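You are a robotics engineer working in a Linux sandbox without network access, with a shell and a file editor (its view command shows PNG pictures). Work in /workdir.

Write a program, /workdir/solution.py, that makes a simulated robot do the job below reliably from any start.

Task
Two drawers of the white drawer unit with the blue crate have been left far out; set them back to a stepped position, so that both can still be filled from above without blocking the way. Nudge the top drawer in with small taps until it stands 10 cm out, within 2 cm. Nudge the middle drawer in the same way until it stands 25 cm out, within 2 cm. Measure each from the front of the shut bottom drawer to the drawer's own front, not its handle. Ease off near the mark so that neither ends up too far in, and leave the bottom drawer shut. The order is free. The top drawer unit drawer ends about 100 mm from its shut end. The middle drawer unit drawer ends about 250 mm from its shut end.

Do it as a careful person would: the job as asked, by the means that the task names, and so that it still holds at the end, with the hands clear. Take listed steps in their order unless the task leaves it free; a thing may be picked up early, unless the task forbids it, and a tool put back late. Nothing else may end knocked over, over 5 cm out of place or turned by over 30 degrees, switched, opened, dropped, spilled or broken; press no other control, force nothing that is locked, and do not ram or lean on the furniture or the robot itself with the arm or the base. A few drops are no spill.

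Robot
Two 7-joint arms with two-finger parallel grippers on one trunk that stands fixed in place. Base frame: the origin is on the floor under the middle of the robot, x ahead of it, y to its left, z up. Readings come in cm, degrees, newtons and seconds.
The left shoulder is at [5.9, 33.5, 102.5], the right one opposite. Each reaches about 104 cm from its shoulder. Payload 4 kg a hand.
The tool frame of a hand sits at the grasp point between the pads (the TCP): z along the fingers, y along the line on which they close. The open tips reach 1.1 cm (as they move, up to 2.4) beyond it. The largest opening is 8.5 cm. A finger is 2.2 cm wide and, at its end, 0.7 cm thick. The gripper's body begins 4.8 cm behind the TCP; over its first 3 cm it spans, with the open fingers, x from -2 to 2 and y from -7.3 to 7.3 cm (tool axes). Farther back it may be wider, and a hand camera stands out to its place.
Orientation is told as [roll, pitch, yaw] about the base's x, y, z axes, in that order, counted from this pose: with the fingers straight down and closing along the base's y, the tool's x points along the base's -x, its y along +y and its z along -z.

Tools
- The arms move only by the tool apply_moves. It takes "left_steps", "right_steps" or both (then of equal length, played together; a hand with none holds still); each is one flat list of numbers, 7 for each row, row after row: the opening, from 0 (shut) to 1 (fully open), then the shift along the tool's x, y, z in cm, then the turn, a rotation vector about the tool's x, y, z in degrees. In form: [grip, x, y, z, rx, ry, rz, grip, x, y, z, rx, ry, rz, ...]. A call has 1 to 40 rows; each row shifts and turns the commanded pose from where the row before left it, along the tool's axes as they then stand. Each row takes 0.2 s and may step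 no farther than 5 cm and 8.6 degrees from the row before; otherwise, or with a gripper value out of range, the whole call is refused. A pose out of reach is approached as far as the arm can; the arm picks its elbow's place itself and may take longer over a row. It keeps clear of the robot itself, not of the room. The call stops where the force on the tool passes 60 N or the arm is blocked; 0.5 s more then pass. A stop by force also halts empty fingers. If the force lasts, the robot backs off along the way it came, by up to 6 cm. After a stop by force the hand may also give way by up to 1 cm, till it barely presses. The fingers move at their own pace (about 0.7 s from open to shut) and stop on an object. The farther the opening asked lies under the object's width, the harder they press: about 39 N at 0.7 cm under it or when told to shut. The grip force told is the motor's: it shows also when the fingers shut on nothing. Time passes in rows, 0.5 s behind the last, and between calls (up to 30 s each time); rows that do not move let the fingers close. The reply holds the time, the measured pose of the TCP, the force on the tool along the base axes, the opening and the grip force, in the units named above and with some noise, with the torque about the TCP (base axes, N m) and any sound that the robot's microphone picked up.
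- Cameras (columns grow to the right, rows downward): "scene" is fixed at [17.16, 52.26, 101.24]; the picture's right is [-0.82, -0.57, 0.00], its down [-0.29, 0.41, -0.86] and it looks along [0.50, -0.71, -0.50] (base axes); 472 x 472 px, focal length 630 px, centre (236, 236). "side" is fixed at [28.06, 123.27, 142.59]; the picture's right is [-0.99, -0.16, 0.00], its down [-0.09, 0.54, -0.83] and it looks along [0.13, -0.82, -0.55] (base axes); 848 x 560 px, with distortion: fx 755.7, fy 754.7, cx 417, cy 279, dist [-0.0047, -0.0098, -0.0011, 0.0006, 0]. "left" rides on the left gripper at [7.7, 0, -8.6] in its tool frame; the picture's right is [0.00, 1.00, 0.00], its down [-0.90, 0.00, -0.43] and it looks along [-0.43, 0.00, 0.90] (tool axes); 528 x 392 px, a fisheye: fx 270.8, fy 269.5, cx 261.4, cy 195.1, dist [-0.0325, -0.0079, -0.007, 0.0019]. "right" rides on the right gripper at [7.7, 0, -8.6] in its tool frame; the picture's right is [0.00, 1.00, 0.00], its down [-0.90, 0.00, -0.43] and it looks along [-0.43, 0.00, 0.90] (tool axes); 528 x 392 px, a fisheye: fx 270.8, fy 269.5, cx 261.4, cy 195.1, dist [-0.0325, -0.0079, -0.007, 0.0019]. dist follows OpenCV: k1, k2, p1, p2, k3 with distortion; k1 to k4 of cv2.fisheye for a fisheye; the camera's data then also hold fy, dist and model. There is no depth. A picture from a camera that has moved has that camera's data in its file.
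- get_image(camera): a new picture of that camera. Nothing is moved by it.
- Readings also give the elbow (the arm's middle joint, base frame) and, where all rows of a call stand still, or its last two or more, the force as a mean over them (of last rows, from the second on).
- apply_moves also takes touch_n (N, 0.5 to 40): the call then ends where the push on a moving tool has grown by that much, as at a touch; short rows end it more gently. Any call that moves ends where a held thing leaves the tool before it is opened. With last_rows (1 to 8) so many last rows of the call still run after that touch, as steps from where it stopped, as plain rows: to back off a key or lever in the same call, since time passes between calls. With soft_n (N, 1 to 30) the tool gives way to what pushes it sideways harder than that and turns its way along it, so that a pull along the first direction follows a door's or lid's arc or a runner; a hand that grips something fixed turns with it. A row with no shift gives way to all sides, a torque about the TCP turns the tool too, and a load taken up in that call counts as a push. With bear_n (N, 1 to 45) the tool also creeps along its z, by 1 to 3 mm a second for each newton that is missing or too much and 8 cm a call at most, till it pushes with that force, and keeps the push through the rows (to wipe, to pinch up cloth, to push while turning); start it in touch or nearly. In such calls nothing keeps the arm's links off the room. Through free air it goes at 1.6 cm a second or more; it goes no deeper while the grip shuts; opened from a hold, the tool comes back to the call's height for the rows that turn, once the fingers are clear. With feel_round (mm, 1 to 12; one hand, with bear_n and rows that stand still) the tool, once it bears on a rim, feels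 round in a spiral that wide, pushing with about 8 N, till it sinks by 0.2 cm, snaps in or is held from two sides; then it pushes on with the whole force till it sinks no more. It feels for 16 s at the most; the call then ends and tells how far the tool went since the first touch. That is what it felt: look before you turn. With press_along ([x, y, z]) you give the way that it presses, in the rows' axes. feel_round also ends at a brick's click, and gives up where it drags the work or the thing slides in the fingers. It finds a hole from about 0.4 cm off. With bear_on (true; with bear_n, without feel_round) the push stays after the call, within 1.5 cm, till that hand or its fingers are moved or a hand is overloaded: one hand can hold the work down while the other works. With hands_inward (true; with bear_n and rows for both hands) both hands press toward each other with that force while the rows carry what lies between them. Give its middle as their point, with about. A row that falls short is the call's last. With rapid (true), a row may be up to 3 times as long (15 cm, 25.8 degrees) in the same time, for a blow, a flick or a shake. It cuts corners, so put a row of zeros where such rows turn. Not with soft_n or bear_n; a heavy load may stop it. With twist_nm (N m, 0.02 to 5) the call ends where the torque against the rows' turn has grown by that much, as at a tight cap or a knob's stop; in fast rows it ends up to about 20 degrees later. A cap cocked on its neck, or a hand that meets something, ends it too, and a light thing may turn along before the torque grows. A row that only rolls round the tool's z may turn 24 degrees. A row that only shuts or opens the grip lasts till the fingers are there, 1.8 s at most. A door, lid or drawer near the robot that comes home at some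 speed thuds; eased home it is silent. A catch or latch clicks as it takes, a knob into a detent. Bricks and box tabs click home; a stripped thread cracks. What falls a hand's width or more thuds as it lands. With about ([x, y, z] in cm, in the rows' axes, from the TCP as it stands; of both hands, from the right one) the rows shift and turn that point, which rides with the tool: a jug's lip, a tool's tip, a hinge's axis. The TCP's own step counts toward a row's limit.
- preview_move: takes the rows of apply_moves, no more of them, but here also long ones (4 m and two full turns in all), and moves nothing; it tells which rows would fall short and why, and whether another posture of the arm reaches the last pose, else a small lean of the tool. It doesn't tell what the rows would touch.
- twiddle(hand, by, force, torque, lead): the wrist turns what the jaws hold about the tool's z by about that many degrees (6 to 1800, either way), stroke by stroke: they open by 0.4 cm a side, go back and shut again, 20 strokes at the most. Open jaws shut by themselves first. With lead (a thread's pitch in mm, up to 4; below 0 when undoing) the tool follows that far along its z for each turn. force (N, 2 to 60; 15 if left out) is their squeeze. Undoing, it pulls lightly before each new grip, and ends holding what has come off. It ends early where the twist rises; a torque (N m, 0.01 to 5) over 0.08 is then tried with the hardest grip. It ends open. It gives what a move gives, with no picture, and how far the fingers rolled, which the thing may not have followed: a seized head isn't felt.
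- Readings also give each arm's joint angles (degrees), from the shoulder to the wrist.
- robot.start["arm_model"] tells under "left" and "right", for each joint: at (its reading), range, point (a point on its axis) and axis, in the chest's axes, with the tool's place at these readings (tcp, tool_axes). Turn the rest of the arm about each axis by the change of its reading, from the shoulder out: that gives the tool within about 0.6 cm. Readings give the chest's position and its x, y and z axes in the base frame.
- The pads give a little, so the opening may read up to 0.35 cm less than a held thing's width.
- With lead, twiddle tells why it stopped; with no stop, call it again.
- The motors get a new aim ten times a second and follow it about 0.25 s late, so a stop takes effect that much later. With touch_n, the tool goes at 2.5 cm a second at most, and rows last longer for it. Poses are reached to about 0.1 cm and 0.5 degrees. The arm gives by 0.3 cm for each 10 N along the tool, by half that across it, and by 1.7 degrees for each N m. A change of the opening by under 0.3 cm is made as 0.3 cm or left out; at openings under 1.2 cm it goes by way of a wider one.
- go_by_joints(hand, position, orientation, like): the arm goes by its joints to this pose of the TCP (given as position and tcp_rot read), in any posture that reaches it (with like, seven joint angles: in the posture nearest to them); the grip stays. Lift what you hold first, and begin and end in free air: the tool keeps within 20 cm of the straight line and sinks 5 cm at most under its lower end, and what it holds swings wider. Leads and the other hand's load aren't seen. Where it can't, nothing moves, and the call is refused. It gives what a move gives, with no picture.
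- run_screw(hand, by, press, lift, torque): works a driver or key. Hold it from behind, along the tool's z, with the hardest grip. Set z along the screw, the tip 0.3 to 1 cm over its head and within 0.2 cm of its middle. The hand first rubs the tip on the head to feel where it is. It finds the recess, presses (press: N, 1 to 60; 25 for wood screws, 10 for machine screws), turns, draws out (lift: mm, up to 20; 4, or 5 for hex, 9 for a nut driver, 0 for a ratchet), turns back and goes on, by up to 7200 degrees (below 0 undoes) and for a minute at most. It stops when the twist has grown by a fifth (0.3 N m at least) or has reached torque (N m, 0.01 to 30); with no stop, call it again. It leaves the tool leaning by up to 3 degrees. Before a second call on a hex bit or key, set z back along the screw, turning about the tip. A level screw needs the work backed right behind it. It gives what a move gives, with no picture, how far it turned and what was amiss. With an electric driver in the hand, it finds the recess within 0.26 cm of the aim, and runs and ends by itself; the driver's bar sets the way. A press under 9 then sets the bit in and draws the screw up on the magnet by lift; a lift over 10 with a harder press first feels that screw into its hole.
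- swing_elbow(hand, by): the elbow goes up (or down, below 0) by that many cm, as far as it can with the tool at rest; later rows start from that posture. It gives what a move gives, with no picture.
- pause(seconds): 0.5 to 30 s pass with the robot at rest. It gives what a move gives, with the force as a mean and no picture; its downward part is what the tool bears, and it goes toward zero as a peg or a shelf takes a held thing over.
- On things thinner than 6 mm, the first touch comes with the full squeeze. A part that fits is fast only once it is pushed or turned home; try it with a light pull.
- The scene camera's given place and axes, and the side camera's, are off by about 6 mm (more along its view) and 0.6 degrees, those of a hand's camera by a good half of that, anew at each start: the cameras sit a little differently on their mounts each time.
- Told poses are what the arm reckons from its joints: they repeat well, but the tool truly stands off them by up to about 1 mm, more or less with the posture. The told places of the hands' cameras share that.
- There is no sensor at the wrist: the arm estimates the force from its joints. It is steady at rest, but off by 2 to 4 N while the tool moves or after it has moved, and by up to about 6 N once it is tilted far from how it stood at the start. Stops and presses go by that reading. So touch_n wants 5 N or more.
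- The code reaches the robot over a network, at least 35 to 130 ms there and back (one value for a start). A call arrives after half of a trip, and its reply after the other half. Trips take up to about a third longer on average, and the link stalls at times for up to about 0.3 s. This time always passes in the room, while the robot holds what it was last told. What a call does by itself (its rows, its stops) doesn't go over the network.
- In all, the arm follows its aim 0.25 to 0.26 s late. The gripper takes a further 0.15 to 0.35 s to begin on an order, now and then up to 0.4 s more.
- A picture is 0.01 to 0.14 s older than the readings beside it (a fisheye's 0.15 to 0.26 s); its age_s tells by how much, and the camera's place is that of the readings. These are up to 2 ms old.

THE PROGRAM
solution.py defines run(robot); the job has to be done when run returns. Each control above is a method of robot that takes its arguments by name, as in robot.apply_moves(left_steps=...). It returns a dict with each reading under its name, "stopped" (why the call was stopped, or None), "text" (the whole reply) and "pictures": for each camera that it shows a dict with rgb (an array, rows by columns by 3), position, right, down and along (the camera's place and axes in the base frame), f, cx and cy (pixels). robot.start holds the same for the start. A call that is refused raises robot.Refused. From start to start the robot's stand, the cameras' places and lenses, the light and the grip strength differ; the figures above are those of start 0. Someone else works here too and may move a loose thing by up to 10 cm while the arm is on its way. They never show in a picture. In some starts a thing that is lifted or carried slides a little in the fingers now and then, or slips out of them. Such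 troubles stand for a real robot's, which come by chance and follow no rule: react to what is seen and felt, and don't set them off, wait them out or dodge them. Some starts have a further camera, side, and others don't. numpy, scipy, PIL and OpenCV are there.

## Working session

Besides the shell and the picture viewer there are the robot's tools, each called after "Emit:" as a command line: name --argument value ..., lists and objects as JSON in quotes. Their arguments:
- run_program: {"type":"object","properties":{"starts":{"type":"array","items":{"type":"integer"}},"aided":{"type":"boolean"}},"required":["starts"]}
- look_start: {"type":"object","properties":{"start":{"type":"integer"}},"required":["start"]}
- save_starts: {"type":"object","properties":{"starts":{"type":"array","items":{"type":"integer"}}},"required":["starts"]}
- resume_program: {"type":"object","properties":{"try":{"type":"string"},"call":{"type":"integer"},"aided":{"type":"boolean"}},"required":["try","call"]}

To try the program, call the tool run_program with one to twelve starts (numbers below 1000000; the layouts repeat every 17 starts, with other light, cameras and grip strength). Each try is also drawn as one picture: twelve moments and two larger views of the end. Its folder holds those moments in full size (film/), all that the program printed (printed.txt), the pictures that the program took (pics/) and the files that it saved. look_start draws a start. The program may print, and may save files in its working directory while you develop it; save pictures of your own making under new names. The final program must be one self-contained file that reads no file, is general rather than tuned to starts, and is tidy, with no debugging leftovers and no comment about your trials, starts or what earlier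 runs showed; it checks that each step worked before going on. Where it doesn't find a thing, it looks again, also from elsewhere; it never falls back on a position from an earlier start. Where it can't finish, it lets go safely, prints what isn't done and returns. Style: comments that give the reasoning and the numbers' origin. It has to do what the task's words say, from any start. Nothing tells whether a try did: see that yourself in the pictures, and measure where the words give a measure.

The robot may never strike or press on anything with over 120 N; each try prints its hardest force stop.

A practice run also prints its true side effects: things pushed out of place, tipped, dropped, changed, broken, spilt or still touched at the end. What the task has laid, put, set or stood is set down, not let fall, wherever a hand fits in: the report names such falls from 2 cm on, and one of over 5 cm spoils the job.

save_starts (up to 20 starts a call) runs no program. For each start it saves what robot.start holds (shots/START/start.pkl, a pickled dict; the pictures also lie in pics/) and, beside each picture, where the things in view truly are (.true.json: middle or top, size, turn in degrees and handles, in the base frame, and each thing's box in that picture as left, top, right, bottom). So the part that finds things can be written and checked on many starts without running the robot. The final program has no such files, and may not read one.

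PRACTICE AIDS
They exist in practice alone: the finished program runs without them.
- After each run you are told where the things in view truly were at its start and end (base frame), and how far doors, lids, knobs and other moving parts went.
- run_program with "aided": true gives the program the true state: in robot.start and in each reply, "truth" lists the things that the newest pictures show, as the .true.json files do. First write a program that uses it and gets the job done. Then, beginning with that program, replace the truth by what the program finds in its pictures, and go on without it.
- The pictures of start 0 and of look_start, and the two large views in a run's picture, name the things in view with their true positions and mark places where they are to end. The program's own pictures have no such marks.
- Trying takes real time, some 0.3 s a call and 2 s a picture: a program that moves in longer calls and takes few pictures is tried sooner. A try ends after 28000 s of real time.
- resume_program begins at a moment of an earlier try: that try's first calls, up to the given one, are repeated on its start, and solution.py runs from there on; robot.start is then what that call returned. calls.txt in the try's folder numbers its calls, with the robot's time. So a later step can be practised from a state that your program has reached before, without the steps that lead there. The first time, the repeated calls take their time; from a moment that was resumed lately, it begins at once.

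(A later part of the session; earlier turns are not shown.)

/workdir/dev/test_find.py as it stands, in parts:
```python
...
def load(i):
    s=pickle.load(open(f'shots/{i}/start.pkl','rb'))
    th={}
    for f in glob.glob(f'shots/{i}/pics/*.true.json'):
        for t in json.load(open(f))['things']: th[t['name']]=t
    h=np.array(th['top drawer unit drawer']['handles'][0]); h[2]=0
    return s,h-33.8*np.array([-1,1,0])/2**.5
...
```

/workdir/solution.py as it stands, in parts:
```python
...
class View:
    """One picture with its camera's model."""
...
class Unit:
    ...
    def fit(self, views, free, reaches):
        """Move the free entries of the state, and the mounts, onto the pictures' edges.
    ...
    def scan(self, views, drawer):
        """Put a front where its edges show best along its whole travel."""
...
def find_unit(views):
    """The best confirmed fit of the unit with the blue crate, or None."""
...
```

View /workdir/runs/014_start761114/film.png

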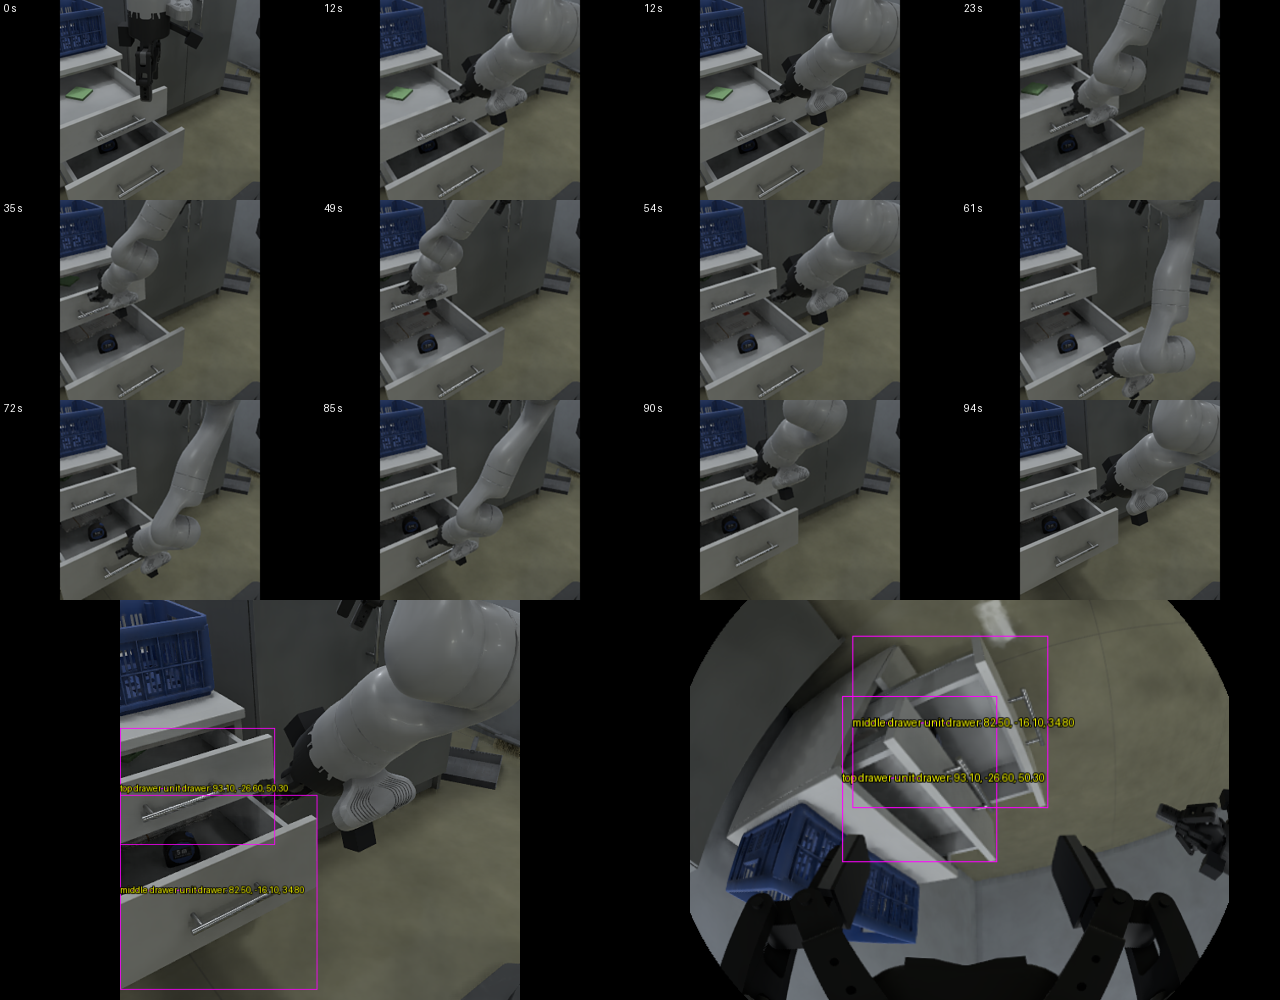

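Emit:
run_program --starts '[315,12416,23517,134618,245719,356820,467921,578022,689123,790224,891325,992426]'

```text
start 315: the program ran to its end; ended at 96 s after 95 calls; force stops 0; side effects: none; picture: runs/015_start315/film.png
truly, at the start (base frame, cm): top drawer unit drawer middle [75.7, -16.3, 50.3], slid to 30.0 (shut 0.0, open 45.5); middle drawer unit drawer middle [68.4, -9.0, 34.8], slid to 40.0 (shut 0.0, open 45.5); sticky notes middle [81.6, -21.3, 49.5], turned -100.0 degrees
truly, at the end (base frame, cm): top drawer unit drawer middle [90.0, -30.6, 50.3], slid to 9.76 (shut 0.0, open 45.5); middle drawer unit drawer middle [79.0, -19.6, 34.8], slid to 24.93 (shut 0.0, open 45.5)
truly, parts that move: top drawer unit drawer slides from 0 (shut) to 455 (open) mm: 300 at the start, 97.6 to 300 on the way, 97.6 at the end; middle drawer unit drawer slides from 0 (shut) to 455 (open) mm: 400 at the start, 249.3 to 400 on the way, 249.3 at the end
Done: top drawer 9.7 cm out, middle drawer 24.9 cm out, bottom drawer shut.

start 12416: the program ran to its end; ended at 90 s after 95 calls; force stops 0; side effects: none; picture: runs/015_start12416/film.png
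truly, at the start (base frame, cm): top drawer unit drawer middle [75.7, -16.3, 50.3], slid to 30.0 (shut 0.0, open 45.5); middle drawer unit drawer middle [68.4, -9.0, 34.8], slid to 40.0 (shut 0.0, open 45.5)
truly, at the end (base frame, cm): top drawer unit drawer middle [89.8, -30.4, 50.3], slid to 10.08 (shut 0.0, open 45.5); middle drawer unit drawer middle [79.0, -19.6, 34.8], slid to 25.0 (shut 0.0, open 45.5)
truly, parts that move: top drawer unit drawer slides from 0 (shut) to 455 (open) mm: 300 at the start, 100.8 to 300 on the way, 100.8 at the end; middle drawer unit drawer slides from 0 (shut) to 455 (open) mm: 400 at the start, 250 to 400 on the way, 250 at the end
Done: top drawer 10.1 cm out, middle drawer 24.9 cm out, bottom drawer shut.

start 23517: the program ran to its end; ended at 88 s after 93 calls; force stops 0; side effects: none; picture: runs/015_start23517/film.png
truly, at the start (base frame, cm): top drawer unit drawer middle [75.7, -16.3, 50.3], slid to 30.0 (shut 0.0, open 45.5); middle drawer unit drawer middle [68.4, -9.0, 34.8], slid to 40.0 (shut 0.0, open 45.5); sticky notes middle [81.6, -21.3, 49.5], turned -100.0 degrees
truly, at the end (base frame, cm): top drawer unit drawer middle [90.0, -30.6, 50.3], slid to 9.74 (shut 0.0, open 45.5); middle drawer unit drawer middle [78.8, -19.4, 34.8], slid to 25.2 (shut 0.0, open 45.5)
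truly, parts that move: top drawer unit drawer slides from 0 (shut) to 455 (open) mm: 300 at the start, 97.4 to 300 on the way, 97.4 at the end; middle drawer unit drawer slides from 0 (shut) to 455 (open) mm: 400 at the start, 252 to 400 on the way, 252 at the end
Done: top drawer 9.9 cm out, middle drawer 25.3 cm out, bottom drawer shut.

start 134618: the program ran to its end; ended at 86 s after 93 calls; force stops 0; side effects: none; picture: runs/015_start134618/film.png
truly, at the start (base frame, cm): top drawer unit drawer middle [75.7, -16.3, 50.3], slid to 30.0 (shut 0.0, open 45.5); middle drawer unit drawer middle [68.4, -9.0, 34.8], slid to 40.0 (shut 0.0, open 45.5); sticky notes middle [81.6, -21.3, 49.5], turned -100.0 degrees; tape measure middle [68.8, -10.9, 34.5], turned -147.0 degrees
truly, at the end (base frame, cm): top drawer unit drawer middle [89.6, -30.3, 50.3], slid to 10.29 (shut 0.0, open 45.5); middle drawer unit drawer middle [79.0, -19.6, 34.8], slid to 24.93 (shut 0.0, open 45.5)
truly, parts that move: top drawer unit drawer slides from 0 (shut) to 455 (open) mm: 300 at the start, 102.9 to 300 on the way, 102.9 at the end; middle drawer unit drawer slides from 0 (shut) to 455 (open) mm: 400 at the start, 249.3 to 400 on the way, 249.3 at the end
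Done: top drawer 10.3 cm out, middle drawer 24.9 cm out, bottom drawer shut.

start 245719: the program ran to its end; ended at 99 s after 95 calls; force stops 0; side effects: none; picture: runs/015_start245719/film.png
truly, at the start (base frame, cm): top drawer unit drawer middle [79.2, -12.8, 50.3], slid to 30.0 (shut 0.0, open 45.5); middle drawer unit drawer middle [71.9, -5.4, 34.8], slid to 40.0 (shut 0.0, open 45.5); sticky notes middle [85.1, -17.7, 49.5], turned -100.0 degrees
truly, at the end (base frame, cm): top drawer unit drawer middle [93.5, -27.1, 50.3], slid to 9.8 (shut 0.0, open 45.5); middle drawer unit drawer middle [82.6, -16.1, 34.8], slid to 24.92 (shut 0.0, open 45.5)
truly, parts that move: top drawer unit drawer slides from 0 (shut) to 455 (open) mm: 300 at the start, 98 to 300 on the way, 98 at the end; middle drawer unit drawer slides from 0 (shut) to 455 (open) mm: 400 at the start, 249.2 to 400 on the way, 249.2 at the end
Done: top drawer 9.9 cm out, middle drawer 25.0 cm out, bottom drawer shut.

start 356820: the program ran to its end; ended at 94 s after 95 calls; force stops 0; side effects: none; picture: runs/015_start356820/film.png
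truly, at the start (base frame, cm): top drawer unit drawer middle [79.2, -12.8, 50.3], slid to 30.0 (shut 0.0, open 45.5); middle drawer unit drawer middle [71.9, -5.4, 34.8], slid to 40.0 (shut 0.0, open 45.5); sticky notes middle [85.1, -17.7, 49.5], turned -100.0 degrees
truly, at the end (base frame, cm): top drawer unit drawer middle [93.5, -27.0, 50.3], slid to 9.89 (shut 0.0, open 45.5); middle drawer unit drawer middle [82.6, -16.1, 34.8], slid to 24.84 (shut 0.0, open 45.5)
truly, parts that move: top drawer unit drawer slides from 0 (shut) to 455 (open) mm: 300 at the start, 98.9 to 300 on the way, 98.9 at the end; middle drawer unit drawer slides from 0 (shut) to 455 (open) mm: 400 at the start, 248.4 to 400 on the way, 248.4 at the end
Done: top drawer 10.0 cm out, middle drawer 24.9 cm out, bottom drawer shut.

start 467921: the program ran to its end; ended at 93 s after 95 calls; force stops 0; side effects: none; picture: runs/015_start467921/film.png
truly, at the start (base frame, cm): top drawer unit drawer middle [79.2, -12.8, 50.3], slid to 30.0 (shut 0.0, open 45.5); middle drawer unit drawer middle [71.9, -5.4, 34.8], slid to 40.0 (shut 0.0, open 45.5); sticky notes middle [85.1, -17.7, 49.5], turned -100.0 degrees
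truly, at the end (base frame, cm): top drawer unit drawer middle [93.5, -27.0, 50.3], slid to 9.89 (shut 0.0, open 45.5); middle drawer unit drawer middle [82.5, -16.0, 34.8], slid to 25.07 (shut 0.0, open 45.5)
truly, parts that move: top drawer unit drawer slides from 0 (shut) to 455 (open) mm: 300 at the start, 98.9 to 300 on the way, 98.9 at the end; middle drawer unit drawer slides from 0 (shut) to 455 (open) mm: 400 at the start, 250.7 to 400 on the way, 250.7 at the end
Done: top drawer 9.9 cm out, middle drawer 25.1 cm out, bottom drawer shut.

start 578022: the program ran to its end; ended at 86 s after 93 calls; force stops 0; side effects: none; picture: runs/015_start578022/film.png
truly, at the start (base frame, cm): top drawer unit drawer middle [75.7, -9.2, 50.3], slid to 30.0 (shut 0.0, open 45.5); middle drawer unit drawer middle [68.4, -1.9, 34.8], slid to 40.0 (shut 0.0, open 45.5); sticky notes middle [81.6, -14.2, 49.5], turned -100.0 degrees
truly, at the end (base frame, cm): top drawer unit drawer middle [89.8, -23.3, 50.3], slid to 10.09 (shut 0.0, open 45.5); middle drawer unit drawer middle [79.2, -12.7, 34.8], slid to 24.68 (shut 0.0, open 45.5)
truly, parts that move: top drawer unit drawer slides from 0 (shut) to 455 (open) mm: 300 at the start, 100.9 to 300 on the way, 100.9 at the end; middle drawer unit drawer slides from 0 (shut) to 455 (open) mm: 400 at the start, 246.8 to 400 on the way, 246.8 at the end
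Done: top drawer 10.2 cm out, middle drawer 24.7 cm out, bottom drawer shut.

start 689123: the program ran to its end; ended at 95 s after 95 calls; force stops 0; side effects: none; picture: runs/015_start689123/film.png
truly, at the start (base frame, cm): top drawer unit drawer middle [75.7, -9.2, 50.3], slid to 30.0 (shut 0.0, open 45.5); middle drawer unit drawer middle [68.4, -1.9, 34.8], slid to 40.0 (shut 0.0, open 45.5); sticky notes middle [81.6, -14.2, 49.5], turned -100.0 degrees
truly, at the end (base frame, cm): top drawer unit drawer middle [89.9, -23.4, 50.3], slid to 9.96 (shut 0.0, open 45.5); middle drawer unit drawer middle [79.1, -12.6, 34.8], slid to 24.87 (shut 0.0, open 45.5)
truly, parts that move: top drawer unit drawer slides from 0 (shut) to 455 (open) mm: 300 at the start, 99.6 to 300 on the way, 99.6 at the end; middle drawer unit drawer slides from 0 (shut) to 455 (open) mm: 400 at the start, 248.7 to 400 on the way, 248.7 at the end
Done: top drawer 10.0 cm out, middle drawer 24.9 cm out, bottom drawer shut.

start 790224: the program ran to its end; ended at 105 s after 107 calls; force stops 0; side effects: none; picture: runs/015_start790224/film.png
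truly, at the start (base frame, cm): top drawer unit drawer middle [79.2, -12.8, 50.3], slid to 30.0 (shut 0.0, open 45.5); middle drawer unit drawer middle [71.9, -5.4, 34.8], slid to 40.0 (shut 0.0, open 45.5); sticky notes middle [85.1, -17.7, 49.5], turned -100.0 degrees; tape measure middle [72.3, -7.4, 34.5], turned -147.0 degrees
truly, at the end (base frame, cm): top drawer unit drawer middle [93.4, -27.0, 50.3], slid to 9.94 (shut 0.0, open 45.5); middle drawer unit drawer middle [82.3, -15.9, 34.8], slid to 25.26 (shut 0.0, open 45.5)
truly, parts that move: top drawer unit drawer slides from 0 (shut) to 455 (open) mm: 300 at the start, 99.4 to 300 on the way, 99.4 at the end; middle drawer unit drawer slides from 0 (shut) to 455 (open) mm: 400 at the start, 252.6 to 400 on the way, 252.6 at the end
Done: top drawer 9.9 cm out, middle drawer 25.3 cm out, bottom drawer shut.

start 891325: the program ran to its end; ended at 104 s after 95 calls; force stops 0; side effects: none; picture: runs/015_start891325/film.png
truly, at the start (base frame, cm): top drawer unit drawer middle [79.2, -12.8, 50.3], slid to 30.0 (shut 0.0, open 45.5); middle drawer unit drawer middle [71.9, -5.4, 34.8], slid to 40.0 (shut 0.0, open 45.5)
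truly, at the end (base frame, cm): top drawer unit drawer middle [93.4, -27.0, 50.3], slid to 9.96 (shut 0.0, open 45.5); middle drawer unit drawer middle [82.6, -16.2, 34.8], slid to 24.83 (shut 0.0, open 45.5)
truly, parts that move: top drawer unit drawer slides from 0 (shut) to 455 (open) mm: 300 at the start, 99.6 to 300 on the way, 99.6 at the end; middle drawer unit drawer slides from 0 (shut) to 455 (open) mm: 400 at the start, 248.3 to 400 on the way, 248.3 at the end
Done: top drawer 10.0 cm out, middle drawer 24.8 cm out, bottom drawer shut.

start 992426: the program ran to its end; ended at 95 s after 95 calls; force stops 0; side effects: none; picture: runs/015_start992426/film.png
truly, at the start (base frame, cm): top drawer unit drawer middle [75.7, -16.3, 50.3], slid to 30.0 (shut 0.0, open 45.5); middle drawer unit drawer middle [68.4, -9.0, 34.8], slid to 40.0 (shut 0.0, open 45.5); sticky notes middle [81.6, -21.3, 49.5], turned -100.0 degrees
truly, at the end (base frame, cm): top drawer unit drawer middle [90.0, -30.6, 50.3], slid to 9.83 (shut 0.0, open 45.5); middle drawer unit drawer middle [79.1, -19.7, 34.8], slid to 24.84 (shut 0.0, open 45.5)
truly, parts that move: top drawer unit drawer slides from 0 (shut) to 455 (open) mm: 300 at the start, 98.3 to 300 on the way, 98.3 at the end; middle drawer unit drawer slides from 0 (shut) to 455 (open) mm: 400 at the start, 248.4 to 400 on the way, 248.4 at the end
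Done: top drawer 9.9 cm out, middle drawer 24.9 cm out, bottom drawer shut.
```

```bash
cd /workdir; for r in runs/015_start790224 runs/014_start5508 runs/014_start51013 runs/014_start3306 runs/014_start761114; do echo $r; awk '{printf "%s", ($4=="apply_moves"?"M":$4=="get_image"?"i":$4=="pause"?"P":"v")} END{print ""}' $r/calls.txt; done; ls runs/015_start790224/pics | tr '\n' ' '; echo; for r in runs/01[45]_*; do ls $r/pics | grep -c "_side.png"; done | tr '\n' ' '; cmp solution.py runs/015_start992426/solution.py && echo same
```

```text
runs/015_start790224
vMvMPiiiivMiMMiMiMiMiMiMiMiMiMiMiMiMiMiMiMiMiMiMiMiMiMvMvMPiiiivMiMMiMiMiMiMiMiMiMiMiMiMiMiMiMiMiMvMvMPiiii
runs/014_start5508
vMvMPiiiivMiMMiMiMiMiMiMiMiMiMiMiMiMiMiMiMiMiMiMiMvMvMPiiiivMiMMiMiMiMiMiMiMiMiMiMiMiMiMiMiMvMvMPiiii
runs/014_start51013
vMvMPiiiivMiMMiMiMiMiMiMiMiMiMiMiMiMiMiMiMiMiMiMvMvMPiiiivMiMMiMiMiMiMiMiMiMiMiMiMiMiMiMvMvMPiiii
runs/014_start3306
vMvMPiiiivMiMMiMiMiMiMiMiMiMiMiMiMiMiMiMiMiMiMiMvMvMPiiiivMiMMiMiMiMiMiMiMiMiMiMiMiMiMiMvMvMPiiii
runs/014_start761114
vMvMPiiiivMiMMiMiMiMiMiMiMiMiMiMiMiMiMiMiMiMvMvMPiiiivMiMMiMiMiMiMiMiMiMiMiMiMiMiMiMvMvMPiiii
000_left.json 000_left.png 000_right.json 000_right.png 000_scene.json 000_scene.png 000_side.json 000_side.png 008_scene.json 008_scene.png 009_right.json 009_right.png 010_left.json 010_left.png 011_side.json 011_side.png 014_right.json 014_right.png 018_right.json 018_right.png 020_right.json 020_right.png 022_right.json 022_right.png 025_right.json 025_right.png 027_right.json 027_right.png 029_right.json 029_right.png 032_right.json 032_right.png 034_right.json 034_right.png 036_right.json 036_right.png 039_right.json 039_right.png 041_right.json 041_right.png 043_right.json 043_right.png 046_right.json 046_right.png 048_right.json 048_right.png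 050_right.json 050_right.png 053_right.json 053_right.png 055_right.json 055_right.png 057_right.json 057_right.png 060_right.json 060_right.png 062_right.json 062_right.png 070_scene.json 070_scene.png 071_right.json 071_right.png 072_left.json 072_left.png 073_side.json 073_side.png 076_right.json 076_right.png 080_right.json 080_right.png 082_right.json 082_right.png 085_right.json 085_right.png 087_right.json 087_right.png 089_right.json 089_right.png 092_right.json 092_right.png 094_right.json 094_right.png 096_right.json 096_right.png 099_right.json 099_right.png 101_right.json 101_right.png 103_right.json 103_right.png 106_right.json 106_right.png 108_right.json 108_right.png 111_right.json 111_right.png 113_right.json 113_right.png 121_scene.json 121_scene.png 122_right.json 122_right.png 123_left.json 123_left.png 124_side.json 124_side.png 
4 4 4 4 4 4 4 4 4 4 4 4 4 4 4 4 4 4 4 4 4 4 4 4 same
```

```bash
cd /workdir; cat runs/015_start790224/pics/014_right.json; cat > dev/replay.py <<'EOF'
import sys,glob,json,os,numpy as np
from PIL import Image
sys.path.insert(0,'.')
import solution as S
def view(p):
    d=json.load(open(p[:-4]+'.json')); d['rgb']=np.array(Image.open(p).convert('RGB'))
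    return S.View(os.path.basename(p)[4:-4],d)
for r in sys.argv[1:]:
    ps=sorted(p for p in glob.glob(r+'/pics/*.png'))
    u=S.find_unit([view(p) for p in ps[:4]])
    vs=[view(p) for p in ps[4:8]]
    u.fit(vs,S.POSE+[3,4,5],(1.5,1,1,.6,.4,.4))
    T=[]
    for p in ps[8:]:
        if not p.endswith('right.png'): continue
        v=view(p)
        for d in S.MARKS: u.scan([v],d)
        u.fit([v],[3,4],(1,.6,.4,.4)); T.append(u.state[3:5].copy())
    D=-np.diff(T,axis=0); D=D[np.arange(len(D)),np.abs(D).argmax(1)]
    print(r,u.state.round(2).tolist()); print(' ',D.round(2).tolist(),flush=True)
EOF
python dev/replay.py runs/015_start790224 runs/014_start5508 runs/014_start761114 runs/015_start315
```

```text
{"position": [38.83, -26.11, 86.43], "right": [-0.3193, 0.9476, 0.0036], "down": [0.5972, 0.1983, 0.7771], "along": [0.7357, 0.2503, -0.6294], "f": 270.8, "cx": 261.4, "cy": 195.1, "fy": 269.5, "dist": [-0.0325, -0.0079, -0.007, 0.0019], "model": "fisheye", "age_s": 0.21}runs/015_start790224 [85.76, -19.35, 135.23, 9.91, 25.23, 0.02]
  [1.12, 1.05, 1.12, 1.08, 1.06, 1.1, 1.06, 1.05, 1.06, 1.05, 1.14, 1.09, 1.13, 0.98, 1.05, 1.13, 0.88, 0.7, 0.64, 0.57, 0.01, 0.01, 1.19, 1.16, 1.1, 1.05, 1.06, 0.99, 1.2, 0.98, 1.13, 0.99, 1.06, 1.11, 0.69, 0.51, 0.5, -0.02]
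runs/014_start5508 [82.29, -22.9, 134.96, 10.16, 25.07, -0.02]
  [1.21, 1.13, 1.17, 1.33, 1.18, 1.29, 1.38, 1.13, 1.2, 1.27, 1.11, 1.24, 1.31, 1.06, 1.04, 0.64, 0.56, 0.54, 0.02, 0.01, 1.31, 1.25, 1.28, 1.32, 1.21, 1.16, 1.12, 1.17, 1.18, 1.24, 0.76, 0.76, 0.53, 0.58, 0.04]
runs/014_start761114 [85.87, -20.0, 134.77, 10.49, 25.09, 0.13]
  [1.63, 1.61, 1.55, 1.52, 1.55, 1.45, 1.48, 1.44, 1.49, 1.49, 1.49, 1.01, 0.8, 0.55, 0.55, -0.02, 0.02, 1.6, 1.34, 1.39, 1.39, 1.62, 1.56, 1.67, 1.62, 0.76, 0.72, 0.4, 0.45, 0.55, -0.01]
runs/015_start315 [82.61, -23.27, 134.96, 9.79, 24.98, -0.02]
  [1.48, 1.71, 1.51, 1.45, 1.55, 1.56, 1.59, 1.45, 1.37, 1.46, 1.46, 1.19, 0.91, 0.58, 0.44, 0.59, -0.02, -0.01, 1.41, 1.42, 1.6, 1.38, 1.56, 1.51, 1.42, 1.58, 1.03, 0.7, 0.44, 0.61, 0.45, 0.04]
```

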